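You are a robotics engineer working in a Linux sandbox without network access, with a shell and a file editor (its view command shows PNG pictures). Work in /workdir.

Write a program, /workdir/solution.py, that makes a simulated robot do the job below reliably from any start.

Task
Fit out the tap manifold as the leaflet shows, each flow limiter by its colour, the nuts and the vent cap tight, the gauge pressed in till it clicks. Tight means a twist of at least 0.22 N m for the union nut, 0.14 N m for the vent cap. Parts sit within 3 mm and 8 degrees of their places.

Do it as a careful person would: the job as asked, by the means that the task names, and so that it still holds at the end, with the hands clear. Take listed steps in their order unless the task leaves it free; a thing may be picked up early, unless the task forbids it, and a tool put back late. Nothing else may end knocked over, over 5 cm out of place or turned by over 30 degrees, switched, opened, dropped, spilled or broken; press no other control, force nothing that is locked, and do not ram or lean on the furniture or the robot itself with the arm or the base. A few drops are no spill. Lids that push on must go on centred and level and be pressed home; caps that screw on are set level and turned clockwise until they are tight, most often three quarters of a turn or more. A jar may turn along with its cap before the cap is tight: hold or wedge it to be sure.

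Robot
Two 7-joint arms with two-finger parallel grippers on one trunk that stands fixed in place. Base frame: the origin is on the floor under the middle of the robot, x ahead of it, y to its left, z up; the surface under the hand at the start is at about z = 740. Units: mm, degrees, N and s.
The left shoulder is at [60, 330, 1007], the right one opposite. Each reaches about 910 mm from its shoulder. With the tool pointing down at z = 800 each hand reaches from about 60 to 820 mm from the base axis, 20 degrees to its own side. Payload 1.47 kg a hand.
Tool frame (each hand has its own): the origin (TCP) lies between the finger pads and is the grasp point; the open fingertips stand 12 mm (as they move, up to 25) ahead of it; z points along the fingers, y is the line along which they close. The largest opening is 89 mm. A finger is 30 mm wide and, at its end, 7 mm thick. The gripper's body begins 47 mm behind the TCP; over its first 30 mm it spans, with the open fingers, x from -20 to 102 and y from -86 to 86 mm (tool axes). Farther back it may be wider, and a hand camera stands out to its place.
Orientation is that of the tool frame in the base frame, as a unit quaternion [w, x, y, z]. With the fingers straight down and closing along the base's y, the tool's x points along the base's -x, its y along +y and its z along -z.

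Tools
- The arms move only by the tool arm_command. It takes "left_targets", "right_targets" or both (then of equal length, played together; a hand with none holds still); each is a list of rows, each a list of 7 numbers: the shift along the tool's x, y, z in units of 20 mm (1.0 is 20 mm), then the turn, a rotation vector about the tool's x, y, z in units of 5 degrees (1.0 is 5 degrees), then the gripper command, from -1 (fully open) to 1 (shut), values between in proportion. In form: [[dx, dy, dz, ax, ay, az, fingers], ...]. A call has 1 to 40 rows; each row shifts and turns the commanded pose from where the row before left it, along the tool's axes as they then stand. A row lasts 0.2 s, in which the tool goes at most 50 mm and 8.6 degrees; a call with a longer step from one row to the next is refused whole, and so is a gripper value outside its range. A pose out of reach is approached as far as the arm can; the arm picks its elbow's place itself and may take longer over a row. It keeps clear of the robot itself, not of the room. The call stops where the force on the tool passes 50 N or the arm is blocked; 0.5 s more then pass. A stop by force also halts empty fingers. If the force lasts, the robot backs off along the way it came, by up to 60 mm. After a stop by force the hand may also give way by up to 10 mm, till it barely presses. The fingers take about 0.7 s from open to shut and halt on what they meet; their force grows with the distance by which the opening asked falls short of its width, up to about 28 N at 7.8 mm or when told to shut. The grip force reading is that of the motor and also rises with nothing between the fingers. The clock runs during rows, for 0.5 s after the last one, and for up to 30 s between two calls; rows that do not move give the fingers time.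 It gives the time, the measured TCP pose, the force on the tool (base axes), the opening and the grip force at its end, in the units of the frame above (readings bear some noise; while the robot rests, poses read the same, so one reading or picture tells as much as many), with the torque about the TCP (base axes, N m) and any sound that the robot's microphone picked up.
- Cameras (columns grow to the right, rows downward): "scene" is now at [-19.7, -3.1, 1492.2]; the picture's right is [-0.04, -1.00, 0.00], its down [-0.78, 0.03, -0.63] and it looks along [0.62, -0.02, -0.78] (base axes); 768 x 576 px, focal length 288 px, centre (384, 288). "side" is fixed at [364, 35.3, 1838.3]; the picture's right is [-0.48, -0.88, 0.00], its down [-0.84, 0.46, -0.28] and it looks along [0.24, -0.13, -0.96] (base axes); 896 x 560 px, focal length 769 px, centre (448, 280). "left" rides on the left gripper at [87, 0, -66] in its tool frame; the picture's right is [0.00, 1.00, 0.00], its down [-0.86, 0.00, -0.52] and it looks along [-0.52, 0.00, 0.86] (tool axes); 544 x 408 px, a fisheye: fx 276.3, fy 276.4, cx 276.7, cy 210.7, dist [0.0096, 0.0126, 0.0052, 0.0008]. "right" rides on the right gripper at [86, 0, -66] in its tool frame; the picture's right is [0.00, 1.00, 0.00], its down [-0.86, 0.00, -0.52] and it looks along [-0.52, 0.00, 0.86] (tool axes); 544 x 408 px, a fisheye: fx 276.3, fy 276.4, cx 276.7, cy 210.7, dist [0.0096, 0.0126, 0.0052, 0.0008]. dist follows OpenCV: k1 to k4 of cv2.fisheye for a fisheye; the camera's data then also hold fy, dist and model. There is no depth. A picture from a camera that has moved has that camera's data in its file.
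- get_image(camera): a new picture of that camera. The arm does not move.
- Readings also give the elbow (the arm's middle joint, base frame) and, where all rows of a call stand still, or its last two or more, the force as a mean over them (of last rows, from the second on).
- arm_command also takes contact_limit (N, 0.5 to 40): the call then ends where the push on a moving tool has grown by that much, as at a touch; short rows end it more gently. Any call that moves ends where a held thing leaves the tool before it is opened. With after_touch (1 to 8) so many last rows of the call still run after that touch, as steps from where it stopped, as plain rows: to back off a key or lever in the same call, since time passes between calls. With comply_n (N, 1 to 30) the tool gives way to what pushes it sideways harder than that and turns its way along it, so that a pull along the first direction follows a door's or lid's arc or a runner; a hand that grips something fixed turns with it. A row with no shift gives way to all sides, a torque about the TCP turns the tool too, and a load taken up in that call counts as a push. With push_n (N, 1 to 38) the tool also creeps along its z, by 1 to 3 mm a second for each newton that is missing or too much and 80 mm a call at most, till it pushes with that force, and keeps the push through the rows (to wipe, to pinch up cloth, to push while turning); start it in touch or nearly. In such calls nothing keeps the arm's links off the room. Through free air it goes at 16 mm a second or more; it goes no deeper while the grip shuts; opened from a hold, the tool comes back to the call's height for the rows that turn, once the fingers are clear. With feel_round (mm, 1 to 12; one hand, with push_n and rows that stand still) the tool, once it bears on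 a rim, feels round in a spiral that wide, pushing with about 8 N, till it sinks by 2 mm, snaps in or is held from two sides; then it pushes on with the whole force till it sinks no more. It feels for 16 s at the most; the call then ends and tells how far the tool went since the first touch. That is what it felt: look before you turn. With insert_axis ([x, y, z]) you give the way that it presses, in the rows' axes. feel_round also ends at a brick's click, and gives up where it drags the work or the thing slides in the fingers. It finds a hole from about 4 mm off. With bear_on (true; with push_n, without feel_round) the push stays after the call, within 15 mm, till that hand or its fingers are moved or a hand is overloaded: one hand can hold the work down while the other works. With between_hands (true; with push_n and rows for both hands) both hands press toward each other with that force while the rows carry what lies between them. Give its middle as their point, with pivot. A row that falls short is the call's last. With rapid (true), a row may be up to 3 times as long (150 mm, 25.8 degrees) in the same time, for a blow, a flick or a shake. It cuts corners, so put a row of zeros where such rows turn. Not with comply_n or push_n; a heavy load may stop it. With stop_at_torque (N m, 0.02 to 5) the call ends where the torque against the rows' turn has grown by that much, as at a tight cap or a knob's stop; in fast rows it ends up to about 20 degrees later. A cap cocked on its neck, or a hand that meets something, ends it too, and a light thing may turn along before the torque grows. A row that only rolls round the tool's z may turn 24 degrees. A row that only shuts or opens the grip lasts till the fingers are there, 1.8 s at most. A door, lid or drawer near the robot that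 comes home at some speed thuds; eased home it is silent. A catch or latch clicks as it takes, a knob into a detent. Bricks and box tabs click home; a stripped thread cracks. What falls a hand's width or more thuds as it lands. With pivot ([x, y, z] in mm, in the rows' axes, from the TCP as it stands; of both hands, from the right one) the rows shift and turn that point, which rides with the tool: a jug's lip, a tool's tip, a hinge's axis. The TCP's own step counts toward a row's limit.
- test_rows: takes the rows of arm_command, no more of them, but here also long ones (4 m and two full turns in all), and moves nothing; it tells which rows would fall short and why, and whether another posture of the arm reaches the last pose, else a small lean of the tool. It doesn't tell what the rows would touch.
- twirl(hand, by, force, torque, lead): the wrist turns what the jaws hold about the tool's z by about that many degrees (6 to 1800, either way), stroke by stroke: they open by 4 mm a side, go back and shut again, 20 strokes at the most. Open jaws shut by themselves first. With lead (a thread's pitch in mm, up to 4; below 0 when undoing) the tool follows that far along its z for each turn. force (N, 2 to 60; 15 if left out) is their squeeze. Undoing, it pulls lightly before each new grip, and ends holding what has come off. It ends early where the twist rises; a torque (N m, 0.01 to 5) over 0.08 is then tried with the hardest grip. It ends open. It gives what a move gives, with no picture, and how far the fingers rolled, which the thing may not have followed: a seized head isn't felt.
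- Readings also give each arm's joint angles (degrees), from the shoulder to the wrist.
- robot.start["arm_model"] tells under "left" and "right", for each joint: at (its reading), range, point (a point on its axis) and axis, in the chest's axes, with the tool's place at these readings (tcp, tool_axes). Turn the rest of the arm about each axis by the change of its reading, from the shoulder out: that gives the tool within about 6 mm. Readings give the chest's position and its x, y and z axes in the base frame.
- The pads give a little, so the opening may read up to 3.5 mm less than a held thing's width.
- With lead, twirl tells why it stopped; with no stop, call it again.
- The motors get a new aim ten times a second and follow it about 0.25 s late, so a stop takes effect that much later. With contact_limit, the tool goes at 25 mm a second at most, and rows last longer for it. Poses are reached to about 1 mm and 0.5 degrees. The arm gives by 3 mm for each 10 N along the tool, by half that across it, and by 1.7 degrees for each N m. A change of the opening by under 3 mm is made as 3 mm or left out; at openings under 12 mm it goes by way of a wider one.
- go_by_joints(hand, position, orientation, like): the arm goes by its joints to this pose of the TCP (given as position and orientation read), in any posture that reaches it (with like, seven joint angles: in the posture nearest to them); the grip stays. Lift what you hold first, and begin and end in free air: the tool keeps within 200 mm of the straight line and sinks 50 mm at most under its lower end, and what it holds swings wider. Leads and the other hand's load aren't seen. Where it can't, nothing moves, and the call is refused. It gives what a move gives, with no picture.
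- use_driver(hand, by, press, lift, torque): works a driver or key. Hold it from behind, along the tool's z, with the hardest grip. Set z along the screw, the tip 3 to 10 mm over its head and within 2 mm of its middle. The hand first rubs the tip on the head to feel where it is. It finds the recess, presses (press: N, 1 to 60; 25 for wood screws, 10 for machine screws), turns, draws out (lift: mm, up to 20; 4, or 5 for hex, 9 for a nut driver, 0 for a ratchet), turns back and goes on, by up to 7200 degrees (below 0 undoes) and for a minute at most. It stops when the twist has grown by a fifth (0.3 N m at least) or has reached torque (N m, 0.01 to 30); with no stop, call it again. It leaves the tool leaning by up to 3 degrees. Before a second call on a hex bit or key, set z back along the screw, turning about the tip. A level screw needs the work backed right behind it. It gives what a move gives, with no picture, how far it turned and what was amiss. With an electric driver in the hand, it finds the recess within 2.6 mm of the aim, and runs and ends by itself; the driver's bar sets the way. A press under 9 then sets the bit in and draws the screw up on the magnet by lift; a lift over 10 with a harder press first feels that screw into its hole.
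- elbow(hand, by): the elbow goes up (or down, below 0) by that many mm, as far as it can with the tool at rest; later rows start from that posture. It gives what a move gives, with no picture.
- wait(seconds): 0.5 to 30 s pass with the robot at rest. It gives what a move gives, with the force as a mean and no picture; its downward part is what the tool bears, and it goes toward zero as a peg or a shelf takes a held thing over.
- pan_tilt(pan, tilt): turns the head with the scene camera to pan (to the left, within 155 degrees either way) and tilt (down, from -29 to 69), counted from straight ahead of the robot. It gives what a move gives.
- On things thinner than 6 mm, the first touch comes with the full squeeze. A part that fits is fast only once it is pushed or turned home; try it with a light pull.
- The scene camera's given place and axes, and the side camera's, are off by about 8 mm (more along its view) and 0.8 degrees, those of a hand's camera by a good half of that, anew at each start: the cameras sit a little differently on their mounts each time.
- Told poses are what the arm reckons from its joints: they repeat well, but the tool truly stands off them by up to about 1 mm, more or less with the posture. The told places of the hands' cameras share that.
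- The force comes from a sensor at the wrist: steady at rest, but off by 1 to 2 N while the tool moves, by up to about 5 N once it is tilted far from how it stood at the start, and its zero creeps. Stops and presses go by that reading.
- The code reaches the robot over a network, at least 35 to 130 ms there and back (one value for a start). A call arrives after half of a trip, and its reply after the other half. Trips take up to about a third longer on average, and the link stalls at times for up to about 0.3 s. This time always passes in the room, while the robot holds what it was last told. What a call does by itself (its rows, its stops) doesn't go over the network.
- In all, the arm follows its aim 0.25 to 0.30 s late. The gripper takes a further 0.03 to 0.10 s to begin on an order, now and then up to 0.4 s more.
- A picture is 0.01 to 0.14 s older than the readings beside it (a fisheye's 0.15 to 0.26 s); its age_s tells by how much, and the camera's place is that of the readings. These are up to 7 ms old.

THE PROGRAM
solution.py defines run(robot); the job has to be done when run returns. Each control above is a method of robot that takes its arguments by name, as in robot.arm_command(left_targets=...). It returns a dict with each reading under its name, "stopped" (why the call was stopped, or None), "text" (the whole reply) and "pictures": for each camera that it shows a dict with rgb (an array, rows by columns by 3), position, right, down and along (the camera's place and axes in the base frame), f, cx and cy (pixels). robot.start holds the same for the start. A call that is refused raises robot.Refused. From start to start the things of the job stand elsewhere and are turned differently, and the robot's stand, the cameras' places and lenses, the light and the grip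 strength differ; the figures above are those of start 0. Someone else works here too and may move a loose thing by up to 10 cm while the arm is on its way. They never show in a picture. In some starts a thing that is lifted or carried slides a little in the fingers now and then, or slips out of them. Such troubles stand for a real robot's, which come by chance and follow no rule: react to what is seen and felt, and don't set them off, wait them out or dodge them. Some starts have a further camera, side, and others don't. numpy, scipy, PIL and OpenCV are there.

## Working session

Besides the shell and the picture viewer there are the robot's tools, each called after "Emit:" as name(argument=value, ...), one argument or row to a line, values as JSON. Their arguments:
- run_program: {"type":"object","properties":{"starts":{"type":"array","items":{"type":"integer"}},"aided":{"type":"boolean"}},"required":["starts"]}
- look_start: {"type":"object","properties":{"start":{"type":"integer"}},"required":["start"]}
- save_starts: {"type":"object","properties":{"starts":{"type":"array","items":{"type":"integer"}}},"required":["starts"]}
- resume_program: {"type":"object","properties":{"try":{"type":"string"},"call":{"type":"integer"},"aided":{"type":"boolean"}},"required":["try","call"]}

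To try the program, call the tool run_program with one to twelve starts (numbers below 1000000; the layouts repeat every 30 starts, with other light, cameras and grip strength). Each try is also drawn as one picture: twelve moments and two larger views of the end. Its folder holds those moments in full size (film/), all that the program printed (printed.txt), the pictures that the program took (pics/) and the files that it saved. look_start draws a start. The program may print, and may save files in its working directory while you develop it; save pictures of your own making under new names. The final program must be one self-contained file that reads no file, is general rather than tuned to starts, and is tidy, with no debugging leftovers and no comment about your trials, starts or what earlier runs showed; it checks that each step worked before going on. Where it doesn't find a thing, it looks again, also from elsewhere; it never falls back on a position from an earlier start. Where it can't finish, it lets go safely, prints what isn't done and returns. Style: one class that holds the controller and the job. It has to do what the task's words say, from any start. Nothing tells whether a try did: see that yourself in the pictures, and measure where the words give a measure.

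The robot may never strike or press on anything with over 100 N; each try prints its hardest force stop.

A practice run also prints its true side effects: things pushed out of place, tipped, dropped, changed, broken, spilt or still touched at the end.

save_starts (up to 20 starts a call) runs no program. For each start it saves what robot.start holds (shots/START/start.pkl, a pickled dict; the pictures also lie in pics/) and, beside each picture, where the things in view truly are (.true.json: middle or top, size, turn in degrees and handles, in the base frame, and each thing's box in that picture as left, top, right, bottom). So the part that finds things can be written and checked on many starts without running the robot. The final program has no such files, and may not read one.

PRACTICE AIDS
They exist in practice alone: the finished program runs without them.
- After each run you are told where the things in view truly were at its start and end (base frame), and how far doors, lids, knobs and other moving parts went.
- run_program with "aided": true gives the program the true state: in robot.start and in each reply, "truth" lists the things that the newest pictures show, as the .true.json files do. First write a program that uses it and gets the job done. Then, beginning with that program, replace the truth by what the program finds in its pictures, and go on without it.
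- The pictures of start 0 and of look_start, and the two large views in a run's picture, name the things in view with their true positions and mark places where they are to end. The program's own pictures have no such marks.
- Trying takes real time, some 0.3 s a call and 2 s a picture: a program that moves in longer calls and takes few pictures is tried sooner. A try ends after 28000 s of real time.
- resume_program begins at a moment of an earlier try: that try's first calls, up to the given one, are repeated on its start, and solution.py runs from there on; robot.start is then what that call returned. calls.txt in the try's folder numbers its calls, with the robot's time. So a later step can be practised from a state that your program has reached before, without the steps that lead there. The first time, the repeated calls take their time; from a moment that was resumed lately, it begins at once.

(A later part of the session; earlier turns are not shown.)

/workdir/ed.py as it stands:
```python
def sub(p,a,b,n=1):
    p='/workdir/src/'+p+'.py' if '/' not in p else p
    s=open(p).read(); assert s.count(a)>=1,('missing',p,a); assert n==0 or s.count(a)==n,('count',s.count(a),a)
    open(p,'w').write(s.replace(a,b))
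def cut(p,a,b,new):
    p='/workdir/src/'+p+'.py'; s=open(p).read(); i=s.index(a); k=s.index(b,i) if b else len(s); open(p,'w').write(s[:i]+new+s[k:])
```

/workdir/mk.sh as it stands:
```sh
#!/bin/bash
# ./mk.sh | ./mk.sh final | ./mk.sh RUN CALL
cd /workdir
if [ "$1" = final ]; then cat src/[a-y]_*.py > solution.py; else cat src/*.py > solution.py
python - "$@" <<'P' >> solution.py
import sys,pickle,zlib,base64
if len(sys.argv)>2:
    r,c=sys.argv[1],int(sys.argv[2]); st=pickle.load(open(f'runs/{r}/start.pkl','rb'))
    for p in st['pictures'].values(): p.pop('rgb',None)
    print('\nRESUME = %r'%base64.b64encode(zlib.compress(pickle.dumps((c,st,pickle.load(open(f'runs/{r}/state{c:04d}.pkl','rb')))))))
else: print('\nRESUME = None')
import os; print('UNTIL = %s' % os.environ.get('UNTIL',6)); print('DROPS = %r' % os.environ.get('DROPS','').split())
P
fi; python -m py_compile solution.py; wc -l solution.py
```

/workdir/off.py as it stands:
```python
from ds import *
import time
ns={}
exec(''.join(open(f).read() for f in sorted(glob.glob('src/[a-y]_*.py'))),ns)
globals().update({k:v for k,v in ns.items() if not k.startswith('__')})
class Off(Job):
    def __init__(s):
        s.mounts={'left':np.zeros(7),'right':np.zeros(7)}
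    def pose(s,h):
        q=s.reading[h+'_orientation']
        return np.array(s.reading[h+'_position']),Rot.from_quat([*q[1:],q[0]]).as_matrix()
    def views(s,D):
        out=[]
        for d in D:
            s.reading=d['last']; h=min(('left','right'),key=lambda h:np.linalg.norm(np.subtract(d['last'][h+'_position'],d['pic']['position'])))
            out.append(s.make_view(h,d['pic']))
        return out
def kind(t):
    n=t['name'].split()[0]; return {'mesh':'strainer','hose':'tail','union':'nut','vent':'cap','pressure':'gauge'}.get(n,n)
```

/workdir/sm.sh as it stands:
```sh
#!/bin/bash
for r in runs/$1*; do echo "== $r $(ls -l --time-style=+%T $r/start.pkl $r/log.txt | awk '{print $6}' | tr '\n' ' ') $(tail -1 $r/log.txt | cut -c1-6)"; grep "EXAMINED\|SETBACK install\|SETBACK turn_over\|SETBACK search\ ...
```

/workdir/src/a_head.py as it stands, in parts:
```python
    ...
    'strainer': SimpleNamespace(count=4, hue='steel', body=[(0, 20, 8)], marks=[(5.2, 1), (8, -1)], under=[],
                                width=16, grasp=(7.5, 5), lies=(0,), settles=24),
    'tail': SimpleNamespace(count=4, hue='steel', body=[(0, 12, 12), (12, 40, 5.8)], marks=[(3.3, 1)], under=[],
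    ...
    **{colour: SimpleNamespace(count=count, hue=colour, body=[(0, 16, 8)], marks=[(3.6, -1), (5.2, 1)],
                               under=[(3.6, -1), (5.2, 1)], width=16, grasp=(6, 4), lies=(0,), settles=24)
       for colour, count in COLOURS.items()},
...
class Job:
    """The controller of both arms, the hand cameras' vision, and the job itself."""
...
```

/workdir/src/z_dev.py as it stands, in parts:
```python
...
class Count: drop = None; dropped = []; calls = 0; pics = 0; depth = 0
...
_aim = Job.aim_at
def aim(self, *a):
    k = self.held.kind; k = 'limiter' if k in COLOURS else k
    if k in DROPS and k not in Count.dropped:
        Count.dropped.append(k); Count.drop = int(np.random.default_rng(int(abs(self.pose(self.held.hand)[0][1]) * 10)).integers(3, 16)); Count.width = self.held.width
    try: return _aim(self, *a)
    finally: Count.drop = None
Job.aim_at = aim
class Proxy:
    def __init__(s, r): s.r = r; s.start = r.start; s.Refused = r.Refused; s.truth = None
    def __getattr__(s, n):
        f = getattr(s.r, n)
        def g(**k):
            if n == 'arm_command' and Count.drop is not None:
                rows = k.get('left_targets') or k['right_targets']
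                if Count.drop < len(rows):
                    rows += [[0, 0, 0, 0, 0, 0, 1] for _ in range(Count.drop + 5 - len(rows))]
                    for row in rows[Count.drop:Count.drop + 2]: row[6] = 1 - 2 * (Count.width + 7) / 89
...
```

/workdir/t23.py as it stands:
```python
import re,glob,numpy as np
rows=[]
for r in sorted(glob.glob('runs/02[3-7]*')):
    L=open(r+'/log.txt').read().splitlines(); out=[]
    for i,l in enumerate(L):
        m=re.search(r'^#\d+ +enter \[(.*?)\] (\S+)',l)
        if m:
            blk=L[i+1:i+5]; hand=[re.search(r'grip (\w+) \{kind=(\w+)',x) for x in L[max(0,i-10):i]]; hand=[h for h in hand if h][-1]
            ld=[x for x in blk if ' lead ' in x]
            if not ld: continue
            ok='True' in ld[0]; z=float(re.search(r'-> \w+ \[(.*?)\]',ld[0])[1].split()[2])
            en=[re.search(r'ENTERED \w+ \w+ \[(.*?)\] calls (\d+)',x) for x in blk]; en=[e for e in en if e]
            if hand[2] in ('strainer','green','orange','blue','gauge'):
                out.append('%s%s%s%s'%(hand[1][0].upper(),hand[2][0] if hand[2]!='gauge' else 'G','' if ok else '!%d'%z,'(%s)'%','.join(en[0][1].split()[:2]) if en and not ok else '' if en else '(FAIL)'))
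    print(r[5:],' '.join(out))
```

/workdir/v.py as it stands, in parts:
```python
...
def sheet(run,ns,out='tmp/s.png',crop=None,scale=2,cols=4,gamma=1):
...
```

```bash
cd /workdir; grep -v "^#[0-9]* *find_strays" runs/031_start61/log.txt | cut -c1-250 | head -60
```

```text
#535 search 0.18
#535   overview
#609   examine {kind=tail foot=[ 657.5 -100.4  747. ] axis=[0. 0. 1.] score=0.49}
#626   EXAMINED tail v24-27 True [ 657.7 -100.9  767. ] az 0 el 90
#626 stock 4248 missing () gau[807.5 329.3]0.83 nut[543.7 -44.5]0.82 nut[ 699.2 -278.5]0.80 nut[ 570.9 -212.4]0.80 nut[ 582.9 -148.4]0.79 cap[ 789.  -255.4]0.77 tai[ 657.7 -100.9]0.49
#626 install {kind=tail foot=[ 657.7 -100.9  747. ] axis=[0. 0. 1.] score=0.49} 3
#626   plan_carry {kind=tail foot=[ 657.7 -100.9  747. ] axis=[0. 0. 1.] score=0.49} 3 -> {cost=inf}
#626   relay {kind=tail foot=[ 657.7 -100.9  747. ] axis=[0. 0. 1.] score=0.49}
#626     plan_carry {kind=tail foot=[ 657.7 -100.9  747. ] axis=[0. 0. 1.] score=0.49} -> {cost=inf}
#626     turn_over {kind=tail foot=[ 657.7 -100.9  747. ] axis=[0. 0. 1.] score=0.49}
#626       plan_turn {kind=tail foot=[ 657.7 -100.9  747. ] axis=[0. 0. 1.] score=0.49} -> (right {kind=tail foot=[-9.8 -0.  48.3] axis=[-0.1  0.  -1. ] width=12 tilt=-4.00 attitude=R position=[ 644.5 -100.9  794.5] way=[-1.  0.  1.] cost=6.56})
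#627       grip right {kind=tail foot=[ 657.7 -100.9  747. ] axis=[0. 0. 1.] score=0.49} [ 644.5 -100.9  794.5] R 12 -4.00 [-1.  0.  1.]
#632         fingers right 0 -> None [ 644.2 -100.3  794.6] e[-0.4  0.3 -0.1] F[0.2, -0.2, 0.0] T[0.02, 0.04, -0.03] op11.7 
#636       set_down
#639         lead [470.   29.9 738. ] -> True [479.1  37.9 786.6] e[-0.  -0.1  0.6] F[0.0, 0.0, -0.3] T[0.01, 0.01, -0.02] op11.7 
#639         release
#641         examine {kind=tail foot=[470.   29.9 740. ] axis=[0. 0. 1.]}
#654         EXAMINED tail v29-32 True [470.   29.2 760. ] az 0 el 90
#654 install {kind=tail foot=[470.   29.2 740. ] axis=[0. 0. 1.]} 3
#654   plan_carry {kind=tail foot=[470.   29.2 740. ] axis=[0. 0. 1.]} 3 -> {cost=0.00 hand=right tilt=15 yaw=41.23 goal_yaw=26.07}
#654   pick {kind=tail foot=[470.   29.2 740. ] axis=[0. 0. 1.]} {cost=0.00 hand=right tilt=15 yaw=41.23 goal_yaw=26.07}
#659     match_top v33 tail [470.   29.2 740. ] 3 -> (0.66 [469.6  29.3 740. ])
#659     confirm {kind=tail foot=[469.6  29.3 740. ] axis=[0. 0. 1.]} {cost=0.00 hand=right tilt=15 yaw=41.23 goal_yaw=26.07} -> True
#659     grip right {kind=tail foot=[469.6  29.3 740. ] axis=[0. 0. 1.]} [468.7  28.5 787. ] R 12 15
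#662       fingers right 0 -> None [468.9  28.4 786.2] e[ 0.2 -0.1 -0.5] F[0.2, -0.2, 0.3] T[0.04, 0.02, -0.02] op11.7 
#664   aim_at 3 {cost=0.00 hand=right tilt=15 yaw=41.23 goal_yaw=26.07}
#667     circles v35 [687.  -23.1 827. ] -> 0.47 [0.1 0.6 0. ]
#667   enter [687.1 -22.5 815. ] 26.07
#672     lead [686.6 -22.8 820. ] -> True [685.  -23.4 865.5] e[-0.1  0.1 -0.9] F[0.3, 0.2, -0.4] T[0.0, 0.04, -0.02] op11.7 
#672   ENTERED right tail [-0.9  0.1  0. ] calls 5 drift [-0.6  0.   0. ]
#672   release
#674 secure
#677   sits tail 3 {cost=0.00 hand=right tilt=15 yaw=41.23 goal_yaw=26.07} -> True
#678 unwind right
```

```bash
cd /workdir; ./mk.sh
```

```text
1690 solution.py
```

Emit:
run_program(
  starts=[73,74,75,76,78,79,93,94],
)

```text
start 73: the program ran to its end; ended at 1450 s after 922 calls; force stops 0; side effects: none; picture: runs/032_start73/film.png
truly, at the start (base frame, mm): mesh strainer middle [518.0, 123.0, 750.0], turned -151.0 degrees; green flow limiter middle [383.0, 18.0, 748.0], turned -16.0 degrees; hose tail middle [765.0, 289.0, 760.0], turned 123.0 degrees; mesh strainer middle [507.0, 398.0, 750.0], turned -10.0 degrees; orange flow limiter middle [462.0, -109.0, 748.0], turned 45.0 degrees; hose tail middle [410.0, 213.0, 760.0], turned -90.0 degrees; mesh strainer middle [577.0, -8.0, 750.0], turned -12.0 degrees; blue flow limiter middle [516.0, -140.0, 748.0], turned -80.0 degrees; hose tail middle [619.0, 83.0, 760.0], turned 72.0 degrees; mesh strainer middle [748.0, 129.0, 750.0], turned 1.0 degrees; green flow limiter middle [508.0, -248.0, 748.0], turned 65.0 degrees; hose tail middle [521.0, 333.0, 760.0], turned 36.0 degrees; union nut middle [596.0, -57.0, 752.0], turned 79.0 degrees; union nut middle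 [592.0, -128.0, 752.0], turned -99.0 degrees; union nut middle [695.0, -192.0, 752.0], turned -64.0 degrees; union nut middle [614.0, -285.0, 752.0], turned -96.0 degrees
truly, at the end (base frame, mm): mesh strainer middle [686.0, 27.0, 801.0], turned -163.0 degrees; green flow limiter middle [686.0, 159.0, 819.0], turned 17.0 degrees; hose tail middle [685.0, 93.0, 838.0], turned 104.0 degrees; orange flow limiter middle [685.0, 93.0, 819.0], turned 73.0 degrees; hose tail middle [685.0, 26.0, 838.0], turned -117.0 degrees; mesh strainer middle [686.0, -38.0, 801.0], turned -15.0 degrees; blue flow limiter middle [686.0, 27.0, 819.0], turned -71.0 degrees; hose tail middle [686.0, -39.0, 838.0], turned 49.0 degrees; mesh strainer middle [686.0, 93.0, 801.0], turned -15.0 degrees; hose tail middle [686.0, 159.0, 838.0], turned 20.0 degrees; union nut middle [686.0, 159.0, 821.0], turned 82.0 degrees; union nut middle [686.0, 93.0, 821.0], turned -120.0 degrees; union nut middle [686.0, 27.0, 821.0], turned -67.0 degrees; union nut middle [686.0, -39.0, 821.0], turned -95.0 degrees; pressure gauge middle [686.0, 225.0, 813.0], turned 138.0 degrees; vent cap middle [686.0, -105.0, 807.0], turned -24.0 degrees
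The manifold is fitted out.

start 74: the program ran to its end; ended at 1576 s after 994 calls; force stops 0; side effects: none; picture: runs/032_start74/film.png
truly, at the start (base frame, mm): mesh strainer middle [559.0, -83.0, 750.0], turned 110.0 degrees; green flow limiter middle [467.0, -230.0, 748.0], turned -160.0 degrees; hose tail middle [558.0, 156.0, 760.0], turned 95.0 degrees; mesh strainer middle [456.0, 100.0, 750.0], turned -93.0 degrees; orange flow limiter middle [415.0, -262.0, 748.0], turned 110.0 degrees; hose tail middle [557.0, -21.0, 760.0], turned 38.0 degrees; mesh strainer middle [784.0, 136.0, 750.0], turned -56.0 degrees; blue flow limiter middle [710.0, -362.0, 748.0], turned 171.0 degrees; hose tail middle [496.0, -128.0, 760.0], turned 30.0 degrees; mesh strainer middle [510.0, 253.0, 750.0], turned -100.0 degrees; green flow limiter middle [505.0, -283.0, 748.0], turned 54.0 degrees; hose tail middle [585.0, 93.0, 760.0], turned -116.0 degrees; union nut middle [602.0, -133.0, 752.0], turned 100.0 degrees; union nut middle [598.0, -215.0, 752.0], turned 70.0 degrees; union nut middle [540.0, -351.0, 752.0], turned -102.0 degrees; union nut middle [641.0, -419.0, 752.0], turned -53.0 degrees
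truly, at the end (base frame, mm): mesh strainer middle [686.0, -189.0, 801.0], turned 91.0 degrees; green flow limiter middle [686.0, 9.0, 819.0], turned -131.0 degrees; hose tail middle [686.0, 10.0, 838.0], turned 87.0 degrees; mesh strainer middle [686.0, -57.0, 801.0], turned -92.0 degrees; orange flow limiter middle [686.0, -57.0, 819.0], turned 135.0 degrees; hose tail middle [686.0, -123.0, 838.0], turned 27.0 degrees; mesh strainer middle [686.0, -123.0, 801.0], turned -131.0 degrees; blue flow limiter middle [686.0, -123.0, 819.0], turned -169.0 degrees; hose tail middle [687.0, -189.0, 838.0], turned 21.0 degrees; green flow limiter middle [686.0, -189.0, 819.0], turned 61.0 degrees; hose tail middle [685.0, -57.0, 838.0], turned -126.0 degrees; union nut middle [686.0, 9.0, 821.0], turned 126.0 degrees; union nut middle [686.0, -57.0, 821.0], turned 88.0 degrees; union nut middle [686.0, -123.0, 821.0], turned -92.0 degrees; union nut middle [686.0, -189.0, 821.0], turned -37.0 degrees; pressure gauge middle [686.0, 75.0, 813.0], turned -51.0 degrees
Setback: the fingers did not get hold of the strainer
Setback: the strainer did not go in
Setback: the strainer does not sit at its place
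The manifold is fitted out.

start 75: the program ran to its end; ended at 1681 s after 1109 calls; force stops 0; side effects: none; picture: runs/032_start75/film.png
truly, at the start (base frame, mm): mesh strainer middle [558.0, 212.0, 750.0], turned 108.0 degrees; green flow limiter middle [425.0, -104.0, 748.0], turned 76.0 degrees; hose tail middle [595.0, 96.0, 760.0], turned -98.0 degrees; mesh strainer middle [595.0, 284.0, 750.0], turned -143.0 degrees; orange flow limiter middle [464.0, -293.0, 748.0], turned -176.0 degrees; hose tail middle [492.0, 102.0, 760.0], turned -177.0 degrees; mesh strainer middle [606.0, 185.0, 750.0], turned 141.0 degrees; blue flow limiter middle [563.0, -144.0, 748.0], turned -111.0 degrees; hose tail middle [426.0, -16.0, 760.0], turned 56.0 degrees; mesh strainer middle [588.0, 13.0, 750.0], turned -83.0 degrees; green flow limiter middle [659.0, -231.0, 748.0], turned -81.0 degrees; hose tail middle [485.0, 297.0, 760.0], turned 89.0 degrees; union nut middle [577.0, -80.0, 752.0], turned -80.0 degrees; union nut middle [513.0, -66.0, 752.0], turned 79.0 degrees; union nut middle [580.0, -259.0, 752.0], turned -178.0 degrees; union nut middle [655.0, -314.0, 752.0], turned -131.0 degrees
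truly, at the end (base frame, mm): mesh strainer middle [686.0, 43.0, 801.0], turned 90.0 degrees; green flow limiter middle [686.0, 109.0, 819.0], turned -78.0 degrees; hose tail middle [686.0, -23.0, 838.0], turned -105.0 degrees; mesh strainer middle [686.0, 109.0, 801.0], turned -164.0 degrees; orange flow limiter middle [686.0, 43.0, 819.0], turned -145.0 degrees; hose tail middle [686.0, 43.0, 838.0], turned 170.0 degrees; mesh strainer middle [686.0, -22.0, 801.0], turned 126.0 degrees; blue flow limiter middle [686.0, -23.0, 819.0], turned -96.0 degrees; hose tail middle [685.0, -89.0, 838.0], turned 34.0 degrees; mesh strainer middle [686.0, -89.0, 801.0], turned -89.0 degrees; green flow limiter middle [686.0, -89.0, 819.0], turned -69.0 degrees; hose tail middle [685.0, 109.0, 838.0], turned 75.0 degrees; union nut middle [686.0, 109.0, 821.0], turned -52.0 degrees; union nut middle [686.0, 43.0, 821.0], turned 83.0 degrees; union nut middle [686.0, -23.0, 821.0], turned -167.0 degrees; union nut middle [686.0, -89.0, 821.0], turned -126.0 degrees
Setback: the green slipped in the fingers
Setback: the nut slipped in the fingers
The manifold is fitted out.

start 76: the program ran to its end; ended at 1395 s after 903 calls; force stops 0; side effects: none; picture: runs/032_start76/film.png
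truly, at the start (base frame, mm): mesh strainer middle [488.0, 173.0, 750.0], turned -73.0 degrees; green flow limiter middle [516.0, -164.0, 748.0], turned -77.0 degrees; hose tail middle [500.0, -27.0, 760.0], turned 117.0 degrees; mesh strainer middle [487.0, 24.0, 750.0], turned 172.0 degrees; orange flow limiter middle [422.0, -382.0, 748.0], turned -131.0 degrees; hose tail middle [600.0, 39.0, 760.0], turned 11.0 degrees; mesh strainer middle [568.0, 210.0, 750.0], turned 11.0 degrees; blue flow limiter middle [469.0, -187.0, 748.0], turned -52.0 degrees; hose tail middle [628.0, -101.0, 760.0], turned 47.0 degrees; mesh strainer middle [768.0, -28.0, 750.0], turned 126.0 degrees; green flow limiter middle [498.0, -343.0, 748.0], turned -168.0 degrees; hose tail middle [637.0, 244.0, 760.0], turned 32.0 degrees; union nut middle [574.0, -115.0, 752.0], turned -70.0 degrees; union nut middle [574.0, -224.0, 752.0], turned -88.0 degrees; union nut middle [512.0, -271.0, 752.0], turned -80.0 degrees; union nut middle [608.0, -409.0, 752.0], turned -15.0 degrees
truly, at the end (base frame, mm): mesh strainer middle [686.0, -57.0, 801.0], turned -88.0 degrees; green flow limiter middle [686.0, 9.0, 819.0], turned -58.0 degrees; hose tail middle [685.0, -123.0, 838.0], turned 100.0 degrees; mesh strainer middle [686.0, -123.0, 801.0], turned 163.0 degrees; orange flow limiter middle [685.0, -57.0, 819.0], turned -101.0 degrees; hose tail middle [685.0, -57.0, 838.0], turned 4.0 degrees; mesh strainer middle [686.0, 9.0, 801.0], turned 5.0 degrees; blue flow limiter middle [685.0, -123.0, 819.0], turned -54.0 degrees; hose tail middle [685.0, -189.0, 838.0], turned 39.0 degrees; mesh strainer middle [686.0, -189.0, 801.0], turned 127.0 degrees; green flow limiter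 middle [686.0, -189.0, 819.0], turned -153.0 degrees; hose tail middle [686.0, 9.0, 838.0], turned 9.0 degrees; union nut middle [686.0, 9.0, 821.0], turned -75.0 degrees; union nut middle [686.0, -57.0, 821.0], turned -94.0 degrees; union nut middle [686.0, -123.0, 821.0], turned -81.0 degrees; union nut middle [686.0, -189.0, 821.0], turned -29.0 degrees
The manifold is fitted out.

start 78: the program ran to its end; ended at 1365 s after 902 calls; force stops 0; side effects: none; picture: runs/032_start78/film.png
truly, at the start (base frame, mm): mesh strainer middle [598.0, 147.0, 750.0], turned -128.0 degrees; green flow limiter middle [529.0, -98.0, 748.0], turned -89.0 degrees; hose tail middle [505.0, 365.0, 760.0], turned -152.0 degrees; mesh strainer middle [422.0, 433.0, 750.0], turned 173.0 degrees; orange flow limiter middle [413.0, -187.0, 748.0], turned -64.0 degrees; hose tail middle [788.0, 266.0, 760.0], turned -63.0 degrees; mesh strainer middle [473.0, 118.0, 750.0], turned 97.0 degrees; blue flow limiter middle [521.0, 22.0, 748.0], turned 8.0 degrees; hose tail middle [529.0, 99.0, 760.0], turned -162.0 degrees; mesh strainer middle [632.0, 473.0, 750.0], turned 7.0 degrees; green flow limiter middle [549.0, -192.0, 748.0], turned -124.0 degrees; hose tail middle [824.0, 467.0, 760.0], turned 55.0 degrees; union nut middle [583.0, 13.0, 752.0], turned -70.0 degrees; union nut middle [589.0, -70.0, 752.0], turned 126.0 degrees; union nut middle [598.0, -168.0, 752.0], turned -115.0 degrees; union nut middle [591.0, -330.0, 752.0], turned -116.0 degrees
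truly, at the end (base frame, mm): mesh strainer middle [686.0, 77.0, 801.0], turned -128.0 degrees; green flow limiter middle [686.0, 209.0, 819.0], turned -48.0 degrees; hose tail middle [685.0, 144.0, 838.0], turned -174.0 degrees; orange flow limiter middle [686.0, 143.0, 819.0], turned -26.0 degrees; hose tail middle [685.0, 77.0, 838.0], turned -80.0 degrees; mesh strainer middle [686.0, 11.0, 801.0], turned 83.0 degrees; blue flow limiter middle [686.0, 77.0, 819.0], turned 20.0 degrees; hose tail middle [686.0, 11.0, 838.0], turned -177.0 degrees; mesh strainer middle [686.0, 209.0, 801.0], turned -87.0 degrees; green flow limiter middle [686.0, 10.0, 819.0], turned -112.0 degrees; hose tail middle [686.0, 209.0, 838.0], turned 67.0 degrees; union nut middle [686.0, 209.0, 821.0], turned -55.0 degrees; union nut middle [686.0, 143.0, 821.0], turned 134.0 degrees; union nut middle [686.0, 77.0, 821.0], turned -134.0 degrees; union nut middle [686.0, 11.0, 821.0], turned -96.0 degrees; pressure gauge middle [686.0, 275.0, 813.0], turned 88.0 degrees
The manifold is fitted out.

start 79: the program ran to its end; ended at 1408 s after 870 calls; force stops 0; side effects: none; picture: runs/032_start79/film.png
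truly, at the start (base frame, mm): mesh strainer middle [572.0, 109.0, 750.0], turned 42.0 degrees; green flow limiter middle [545.0, -186.0, 748.0], turned -1.0 degrees; hose tail middle [775.0, 402.0, 760.0], turned 68.0 degrees; mesh strainer middle [643.0, 391.0, 750.0], turned 62.0 degrees; orange flow limiter middle [580.0, -260.0, 748.0], turned -139.0 degrees; hose tail middle [451.0, 308.0, 760.0], turned 97.0 degrees; mesh strainer middle [510.0, 456.0, 750.0], turned 91.0 degrees; blue flow limiter middle [526.0, -22.0, 748.0], turned 122.0 degrees; hose tail middle [806.0, 70.0, 760.0], turned 124.0 degrees; mesh strainer middle [796.0, 196.0, 750.0], turned 55.0 degrees; green flow limiter middle [523.0, -101.0, 748.0], turned 80.0 degrees; hose tail middle [411.0, 78.0, 760.0], turned 165.0 degrees; union nut middle [471.0, 44.0, 752.0], turned 32.0 degrees; union nut middle [572.0, -16.0, 752.0], turned -95.0 degrees; union nut middle [728.0, -135.0, 752.0], turned -82.0 degrees; union nut middle [609.0, -202.0, 752.0], turned 101.0 degrees
truly, at the end (base frame, mm): mesh strainer middle [686.0, 12.0, 801.0], turned 52.0 degrees; hose tail middle [685.0, 209.0, 838.0], turned 49.0 degrees; mesh strainer middle [685.0, 143.0, 801.0], turned 53.0 degrees; orange flow limiter middle [686.0, 143.0, 819.0], turned -109.0 degrees; hose tail middle [685.0, 144.0, 838.0], turned 84.0 degrees; mesh strainer middle [686.0, 209.0, 801.0], turned 75.0 degrees; blue flow limiter middle [685.0, 77.0, 819.0], turned 135.0 degrees; hose tail middle [685.0, 11.0, 838.0], turned 117.0 degrees; mesh strainer middle [686.0, 77.0, 801.0], turned 53.0 degrees; hose tail middle [685.0, 77.0, 838.0], turned 178.0 degrees; union nut middle [686.0, 209.0, 821.0], turned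 49.0 degrees; union nut middle [686.0, 143.0, 821.0], turned -88.0 degrees; union nut middle [686.0, 77.0, 821.0], turned -100.0 degrees; union nut middle [686.0, 11.0, 821.0], turned 103.0 degrees; pressure gauge middle [686.0, 275.0, 813.0], turned 55.0 degrees; vent cap middle [686.0, -55.0, 807.0], turned -110.0 degrees
The manifold is fitted out.

start 93: the program ran to its end; ended at 1408 s after 944 calls; force stops 0; side effects: none; picture: runs/032_start93/film.png
truly, at the start (base frame, mm): mesh strainer middle [596.0, 316.0, 750.0], turned 48.0 degrees; green flow limiter middle [451.0, -175.0, 748.0], turned -18.0 degrees; hose tail middle [598.0, 102.0, 760.0], turned 151.0 degrees; mesh strainer middle [600.0, -29.0, 750.0], turned -47.0 degrees; orange flow limiter middle [635.0, -292.0, 748.0], turned -6.0 degrees; hose tail middle [455.0, 8.0, 760.0], turned 22.0 degrees; mesh strainer middle [510.0, 120.0, 750.0], turned -136.0 degrees; blue flow limiter middle [510.0, -223.0, 748.0], turned -13.0 degrees; hose tail middle [768.0, 48.0, 760.0], turned -74.0 degrees; mesh strainer middle [597.0, -120.0, 750.0], turned -157.0 degrees; green flow limiter middle [587.0, -310.0, 748.0], turned 94.0 degrees; hose tail middle [764.0, -141.0, 760.0], turned 76.0 degrees; union nut middle [531.0, -130.0, 752.0], turned -58.0 degrees; union nut middle [585.0, -199.0, 752.0], turned -111.0 degrees; union nut middle [681.0, -299.0, 752.0], turned -88.0 degrees; union nut middle [738.0, -444.0, 752.0], turned -105.0 degrees
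truly, at the end (base frame, mm): mesh strainer middle [686.0, 59.0, 801.0], turned 16.0 degrees; green flow limiter middle [686.0, 60.0, 819.0], turned -5.0 degrees; hose tail middle [686.0, 59.0, 838.0], turned 144.0 degrees; mesh strainer middle [686.0, -73.0, 801.0], turned -43.0 degrees; orange flow limiter middle [686.0, -6.0, 819.0], turned 17.0 degrees; hose tail middle [685.0, -72.0, 838.0], turned 5.0 degrees; blue flow limiter middle [686.0, -72.0, 819.0], turned -3.0 degrees; hose tail middle [685.0, -7.0, 838.0], turned -81.0 degrees; mesh strainer middle [686.0, -139.0, 801.0], turned -163.0 degrees; green flow limiter middle [686.0, -138.0, 819.0], turned 108.0 degrees; hose tail middle [685.0, -138.0, 838.0], turned 76.0 degrees; union nut middle [686.0, 59.0, 821.0], turned -59.0 degrees; union nut middle [686.0, -7.0, 821.0], turned -109.0 degrees; union nut middle [686.0, -73.0, 821.0], turned -89.0 degrees; union nut middle [686.0, -139.0, 821.0], turned -94.0 degrees; pressure gauge middle [686.0, 125.0, 813.0], turned -114.0 degrees
Setback: the nut is not as it was
The manifold is fitted out.

start 94: the program ran to its end; ended at 1400 s after 936 calls; force stops 0; side effects: none; picture: runs/032_start94/film.png
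truly, at the start (base frame, mm): mesh strainer middle [743.0, 107.0, 750.0], turned -41.0 degrees; green flow limiter middle [420.0, 3.0, 748.0], turned 18.0 degrees; hose tail middle [606.0, -23.0, 760.0], turned -92.0 degrees; mesh strainer middle [621.0, 46.0, 750.0], turned -88.0 degrees; orange flow limiter middle [418.0, -192.0, 748.0], turned 160.0 degrees; hose tail middle [530.0, 363.0, 760.0], turned -25.0 degrees; mesh strainer middle [572.0, 204.0, 750.0], turned 21.0 degrees; blue flow limiter middle [506.0, -75.0, 748.0], turned -115.0 degrees; hose tail middle [543.0, 267.0, 760.0], turned -108.0 degrees; mesh strainer middle [583.0, 27.0, 750.0], turned 49.0 degrees; green flow limiter middle [448.0, -105.0, 748.0], turned 75.0 degrees; hose tail middle [774.0, 59.0, 760.0], turned 24.0 degrees; union nut middle [513.0, 66.0, 752.0], turned 38.0 degrees; union nut middle [554.0, -87.0, 752.0], turned 167.0 degrees; union nut middle [551.0, -188.0, 752.0], turned 120.0 degrees; union nut middle [557.0, -276.0, 752.0], turned 58.0 degrees
truly, at the end (base frame, mm): mesh strainer middle [686.0, 93.0, 801.0], turned -61.0 degrees; green flow limiter middle [685.0, 159.0, 819.0], turned 45.0 degrees; hose tail middle [686.0, -39.0, 838.0], turned -89.0 degrees; mesh strainer middle [686.0, 27.0, 801.0], turned -109.0 degrees; orange flow limiter middle [686.0, 93.0, 819.0], turned -167.0 degrees; hose tail middle [686.0, 159.0, 838.0], turned -48.0 degrees; mesh strainer middle [686.0, 159.0, 801.0], turned 18.0 degrees; blue flow limiter middle [686.0, 27.0, 819.0], turned -107.0 degrees; hose tail middle [685.0, 93.0, 838.0], turned -121.0 degrees; mesh strainer middle [686.0, -39.0, 801.0], turned 42.0 degrees; green flow limiter middle [686.0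, -39.0, 819.0], turned 91.0 degrees; hose tail middle [685.0, 27.0, 838.0], turned 19.0 degrees; union nut middle [686.0, 159.0, 821.0], turned 48.0 degrees; union nut middle [686.0, 93.0, 821.0], turned -177.0 degrees; union nut middle [686.0, 27.0, 821.0], turned 129.0 degrees; union nut middle [686.0, -39.0, 821.0], turned 65.0 degrees
Setback: the fingers did not get hold of the cap
The manifold is fitted out.
```

```bash
cd /workdir; ./sm.sh 032 | cut -c1-170 | uniq -f1; sed -i "s/runs\/02\[3-7\]\*'/runs\/'+__import__('sys').argv[1]+'*'/" t23.py; python t23.py 032
```

```text
== runs/032_start73 19:51:01 19:33:44  #919  
The manifold is fitted out.
== runs/032_start74 19:51:44 19:33:20  #991  
#124   SETBACK install the fingers did not get hold of the strainer
#213   EXAMINED strainer v60-62 True [845.7 174.2 750. ] az 0 el 90
#252   SETBACK install the strainer did not go in
#276   EXAMINED strainer v66-69 True [380.4  58.3 750. ] az 0 el 90
#283   sits strainer 2 {cost=1.97 hand=left tilt=32 yaw=0.77 goal_yaw=-31.82} -> False
Setback: the strainer does not sit at its place
The manifold is fitted out.
== runs/032_start75 19:53:01 19:33:45  #1106 
#273   SETBACK install the green slipped in the fingers
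#368   EXAMINED green v89-92 True [581.1 147.  748. ] az 10 el 0
#403     EXAMINED green v94-97 True [ 468.6 -148.3  748. ] az 0 el 90
#681   SETBACK install the nut slipped in the fingers
#776   EXAMINED nut v152-155 True [583.3 -35.5 752.5] az 0 el 90
Setback: the nut slipped in the fingers
The manifold is fitted out.
== runs/032_start76 19:49:23 19:33:42  #900  
The manifold is fitted out.
== runs/032_start78 19:49:40 19:33:21  #899  
The manifold is fitted out.
== runs/032_start79 19:49:15 19:33:20  #867  
The manifold is fitted out.
== runs/032_start93 19:50:09 19:33:21  #941  
#468     EXAMINED nut v89-89 False [ 668.3 -299.7  756.5] az 50 el 0
#468   SETBACK install the nut is not as it was
#560   EXAMINED nut v114-117 True [ 666.5 -351.5  752.5] az 0 el 90
Setback: the nut is not as it was
The manifold is fitted out.
== runs/032_start94 19:49:30 19:33:41  #933  
#741   SETBACK install the fingers did not get hold of the cap
#834   EXAMINED cap v128-131 True [ 761.1 -288.6  749. ] az 0 el 90
Setback: the fingers did not get hold of the cap
The manifold is fitted out.
032_start73 Ls!850(-1.8,0.) Ls Rs!845(-0.5,0.8) Rs!848(FAIL) Rb Rg Lo!846(-1.1,0.4) Lg LG
032_start74 Ls!847(FAIL) Rs!852(-1.3,1.3) Ls!851(-1.3,0.7) Ls Rs Rb!846(-0.,0.6) Rg Lg Lo LG!857(-1.7,0.4)
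032_start75 Ls Ls Rs Rs Rg Lb Lo Lg LG!858(-0.7,0.5)
032_start76 Rs!848(-1.4,-1.2) Ls Ls Rs!846(-0.5,-0.6) Lg Rg Rb!846(-0.7,-0.8) Ro!845(-0.5,-0.8) LG
032_start78 Ls!847(-1.4,0.9) Ls!846(-0.6,0.4) Rs!846(-0.4,0.4) Ls!845(-0.9,0.4) Rg Lg Lb Lo LG!859(-0.7,0.3)
032_start79 Ls!845(-0.6,0.) Ls Ls Ls Ro Lg Rb Lg!850(-1.,0.6) LG!857(0.6,0.3)
032_start93 Rs Rs!851(-1.6,-0.6) Ls Rs Ro Rg!849(-0.8,-0.4) Rb Rg!846(-0.9,-0.9) LG!856(-0.9,-0.5)
032_start94 Ls Ls Ls!851(-2.,0.2) Ls Lb Lg Lg Lo LG!857(-1.,1.)
```

```bash
cd /workdir; awk '{n=substr($1,2)+0} n>=108&&n<=126 || n>=213&&n<=256' runs/032_start74/log.txt | cut -c1-210; grep -n "lead\|ENTERED" runs/032_start73/log.txt | sed -n 7,12p | cut -c1-200; python - <<'E'
from v import *
sheet('032_start74',[35,36,63,64,65,66],crop=(172,90,382,330),scale=1.9,cols=3)
E
```

```text
#109 calibrate left [  3.17   4.88 -11.01  -0.04  -0.18  -0.11   0.18] [[ 686.4   74.4  806.5] [ 687.1 -255.6  804. ]]
#109 find_leaflet L34 -> [ 826. -188.    6.]
#109 stock 6723 missing () blu[ 709.8 -364.9]0.89 ora[ 414.2 -264.2]0.89 gre[ 505.6 -285.7]0.87 gau[727.8 293.8]0.87 gre[ 466.7 -233.6]0.86 tai[584.8  93.2]0.83 str[784.9 136.3]0.83 nut[ 540.2 -353.1]0.81 tai[5
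#109 read_leaflet
#110   unwind left
#114   leaflet_tints v34 -> [[ 0.1 -0.2 -0.2] [-0.4  0.4 -0.6] [-0.3 -0.3  0.3] [ 0.2 -0.2 -0.2]]
#115 install {kind=strainer foot=[784.9 136.3 740. ] axis=[0. 0. 1.] score=0.83} 2
#115   plan_carry {kind=strainer foot=[784.9 136.3 740. ] axis=[0. 0. 1.] score=0.83} 2 -> {cost=0.04 hand=left tilt=15 yaw=-14.96 goal_yaw=-31.82}
#115   pick {kind=strainer foot=[784.9 136.3 740. ] axis=[0. 0. 1.] score=0.83} {cost=0.04 hand=left tilt=15 yaw=-14.96 goal_yaw=-31.82}
#119     match_top v35 strainer [784.8 135.8 740. ] 3 -> (0.97 [784.7 135.9 740. ])
#119     confirm {kind=strainer foot=[784.7 135.9 740. ] axis=[0. 0. 1.] score=0.83} {cost=0.04 hand=left tilt=15 yaw=-14.96 goal_yaw=-31.82} -> True
#119     grip left {kind=strainer foot=[784.7 135.9 740. ] axis=[0. 0. 1.] score=0.83} [783.4 136.2 775.5] R 16 15
#122       fingers left 0 -> None [783.1 136.4 775.7] e[-0.2  0.2  0.4] F[0.1, 0.2, 0.1] T[-0.05, 0.03, -0.05] op0.0 
#124       SETBACK grip the fingers did not get hold of the strainer
#124     SETBACK pick the fingers did not get hold of the strainer
#124   SETBACK install the fingers did not get hold of the strainer
#124 get_clear the fingers did not get hold of the strainer
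#213   EXAMINED strainer v60-62 True [845.7 174.2 750. ] az 0 el 90
#213 stock 6855 missing () blu[ 709.8 -364.9]0.89 ora[ 414.2 -264.2]0.89 gre[ 505.6 -285.7]0.87 gau[727.8 293.8]0.87 gre[ 466.7 -233.6]0.86 tai[584.8  93.2]0.83 nut[ 540.2 -353.1]0.81 tai[556.9 -22.5]0.80 nut[ 
#213 install {kind=strainer foot=[845.7 174.2 740. ] axis=[0. 0. 1.] score=0.69} 2
#213   plan_carry {kind=strainer foot=[845.7 174.2 740. ] axis=[0. 0. 1.] score=0.69} 2 -> {cost=1.97 hand=left tilt=32 yaw=0.77 goal_yaw=-31.82}
#213   pick {kind=strainer foot=[845.7 174.2 740. ] axis=[0. 0. 1.] score=0.69} {cost=1.97 hand=left tilt=32 yaw=0.77 goal_yaw=-31.82}
#219     match_top v63 strainer [845.7 173.6 740. ] 3 -> (0.96 [845.6 173.7 740. ])
#219     confirm {kind=strainer foot=[845.6 173.7 740. ] axis=[0. 0. 1.] score=0.69} {cost=1.97 hand=left tilt=32 yaw=0.77 goal_yaw=-31.82} -> True
#219     grip left {kind=strainer foot=[845.6 173.7 740. ] axis=[0. 0. 1.] score=0.69} [840.1 173.7 776.6] R 16 32
#222       fingers left 0 -> None [840.7 173.7 775.1] e[ 0.5 -0.  -1. ] F[0.0, 0.5, 0.6] T[-0.1, 0.05, -0.13] op15.9 
#224   aim_at 2 {cost=1.97 hand=left tilt=32 yaw=0.77 goal_yaw=-31.82}
#229     circles v65 [686.7 -57.6 815. ] -> 0.98 [-0.1 -0.1  0. ]
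#229   enter [686.6 -57.7 815. ] -31.82
#234     lead [686.1 -57.4 810. ] -> False [682.6 -54.7 847.5] e[0. 0. 0.] F[0.1, 0.5, 0.7] T[-0.08, 0.03, -0.09] op15.9 STOP the force on the tool changed by as much as was asked; the commanded 
#238     lead [685.4 -57.  810. ] -> False [680.9 -53.9 847.5] e[0. 0. 0.] F[0.2, 0.2, 0.8] T[-0.09, 0.0, -0.09] op15.6 STOP the force on the tool changed by as much as was asked; the commanded 
#242     lead [686.5 -56.7 810. ] -> False [681.5 -53.8 847.4] e[0. 0. 0.] F[0.5, -0.1, 0.8] T[-0.09, 0.04, -0.1] op15.6 STOP the force on the tool changed by as much as was asked; the commanded 
#246     lead [686.8 -57.8 810. ] -> False [683.1 -55.  851.7] e[0. 0. 0.] F[-0.5, 0.6, 0.5] T[-0.05, 0.05, -0.09] op15.6 STOP the force on the tool changed by as much as was asked; the commanded 
#250     lead [685.7 -58.1 810. ] -> False [680.8 -55.4 851.7] e[0. 0. 0.] F[0.0, 0.6, 0.2] T[-0.06, 0.05, -0.09] op15.6 STOP the force on the tool changed by as much as was asked; the commanded 
#252     SETBACK enter the strainer did not go in
#252   SETBACK install the strainer did not go in
#252 get_clear the strainer did not go in
#254 set_down
#256   lead [380.   60.1 738.1] -> False [376.7  62.1 775.3] e[0. 0. 0.] F[-0.2, 0.1, 0.2] T[-0.03, 0.0, -0.06] op15.3 STOP the force on the tool changed by as much as was asked; the commanded 
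#256   release
70:#199     lead [687.  159.1 810. ] -> False [675.7 151.2 848.9] e[0. 0. 0.] F[0.3, -0.3, -0.3] T[0.03, 0.02, 0.05] op15.6 STOP the force on the tool changed by as much as was asked; the commanded 
71:#203     lead [686.4 158.6 810. ] -> False [675.1 150.4 848.6] e[0. 0. 0.] F[-0.7, -0.6, -0.3] T[0.03, 0.02, 0.05] op15.2 STOP the force on the tool changed by as much as was asked; the commanded 
72:#207     lead [686.5 159.7 810. ] -> False [675.4 151.7 850. ] e[0. 0. 0.] F[-0.1, -0.2, 0.3] T[0.04, -0.01, 0.04] op15.2 STOP the force on the tool changed by as much as was asked; the commanded 
73:#211     lead [687.6 159.6 810. ] -> False [677.1 151.5 850.6] e[0. 0. 0.] F[-0.1, -0.1, 0.1] T[0.07, 0.0, 0.08] op15.2 STOP the force on the tool changed by as much as was asked; the commanded 
74:#215     lead [687.5 158.4 810. ] -> False [676.6 150.  850.2] e[0. 0. 0.] F[0.0, -0.2, 0.2] T[0.04, -0.02, 0.04] op15.2 STOP the force on the tool changed by as much as was asked; the commanded 
75:#216   ENTERED right strainer [-4.7  0.7  0. ] calls 22 drift [-1.1  0.3  0. ]
```

View /workdir/tmp/s.png

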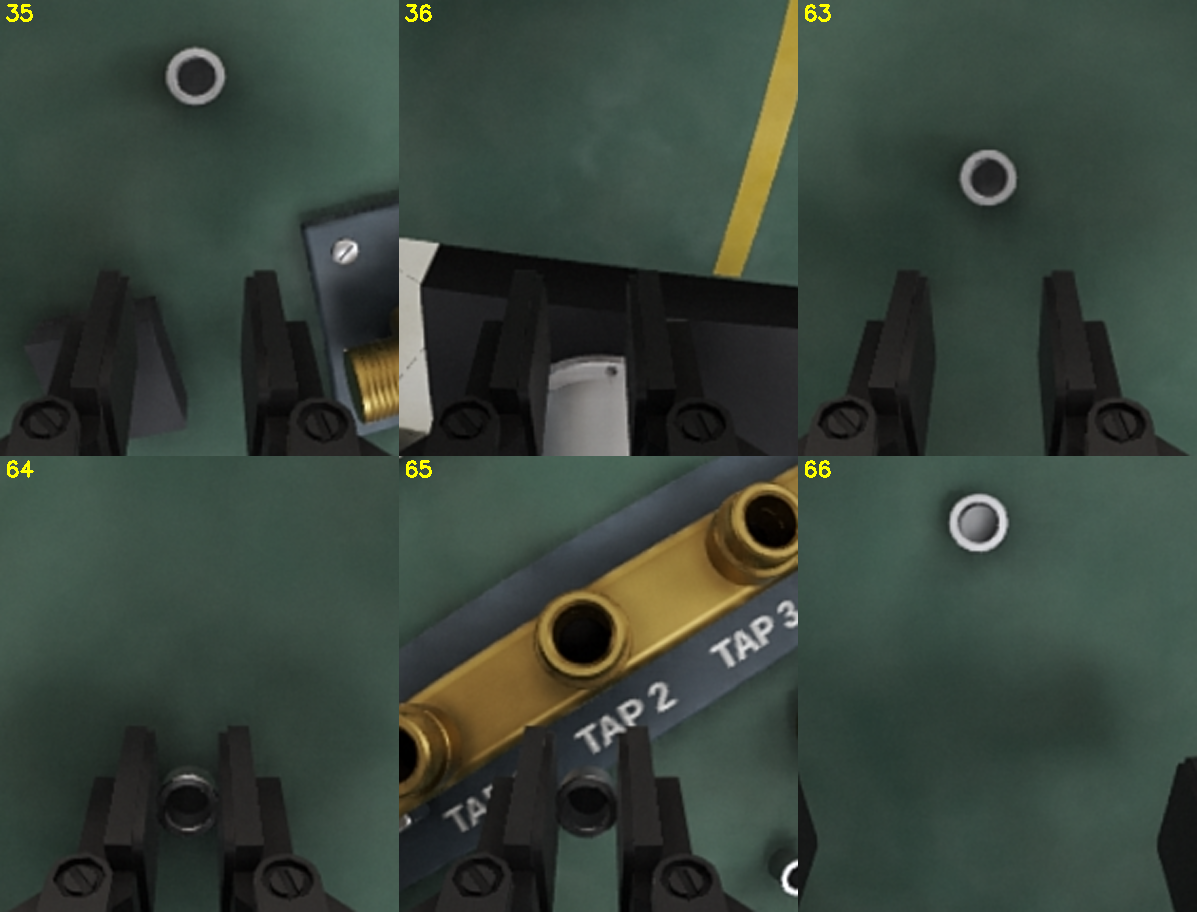

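```bash
cd /workdir; python - <<'E'
from ed import *
sub('a_head',"width=16, grasp=(7.5, 5)","width=16, grasp=(9.5, 5)")
sub('a_head',"width=16, grasp=(6, 4)","width=16, grasp=(7, 4)")
sub('z_dev',".integers(3, 16)); Count.width",".integers(3, 22)); Count.width")
E
grep -n "Job.aim_at = aim" -B7 src/z_dev.py | cut -c1-220; python - <<'E'
from ed import *
sub('z_dev',"""    try: return _aim(self, *a)
    finally: Count.drop = None
""","""    return _aim(self, *a)
_lead = Job.lead
def ld(self, *a, **k):
    Count.drop = None
    return _lead(self, *a, **k)
Job.lead = ld
_gc = Job.get_clear
def gc(self, *a):
    Count.drop = None
    return _gc(self, *a)
Job.get_clear = gc
""")
E
DROPS="strainer limiter tail nut cap" ./mk.sh
```

```text
103-_aim = Job.aim_at
104-def aim(self, *a):
105-    k = self.held.kind; k = 'limiter' if k in COLOURS else k
106-    if k in DROPS and k not in Count.dropped:
107-        Count.dropped.append(k); Count.drop = int(np.random.default_rng(int(abs(self.pose(self.held.hand)[0][1]) * 10)).integers(3, 22)); Count.width = self.held.width
108-    try: return _aim(self, *a)
109-    finally: Count.drop = None
110:Job.aim_at = aim
1699 solution.py
```

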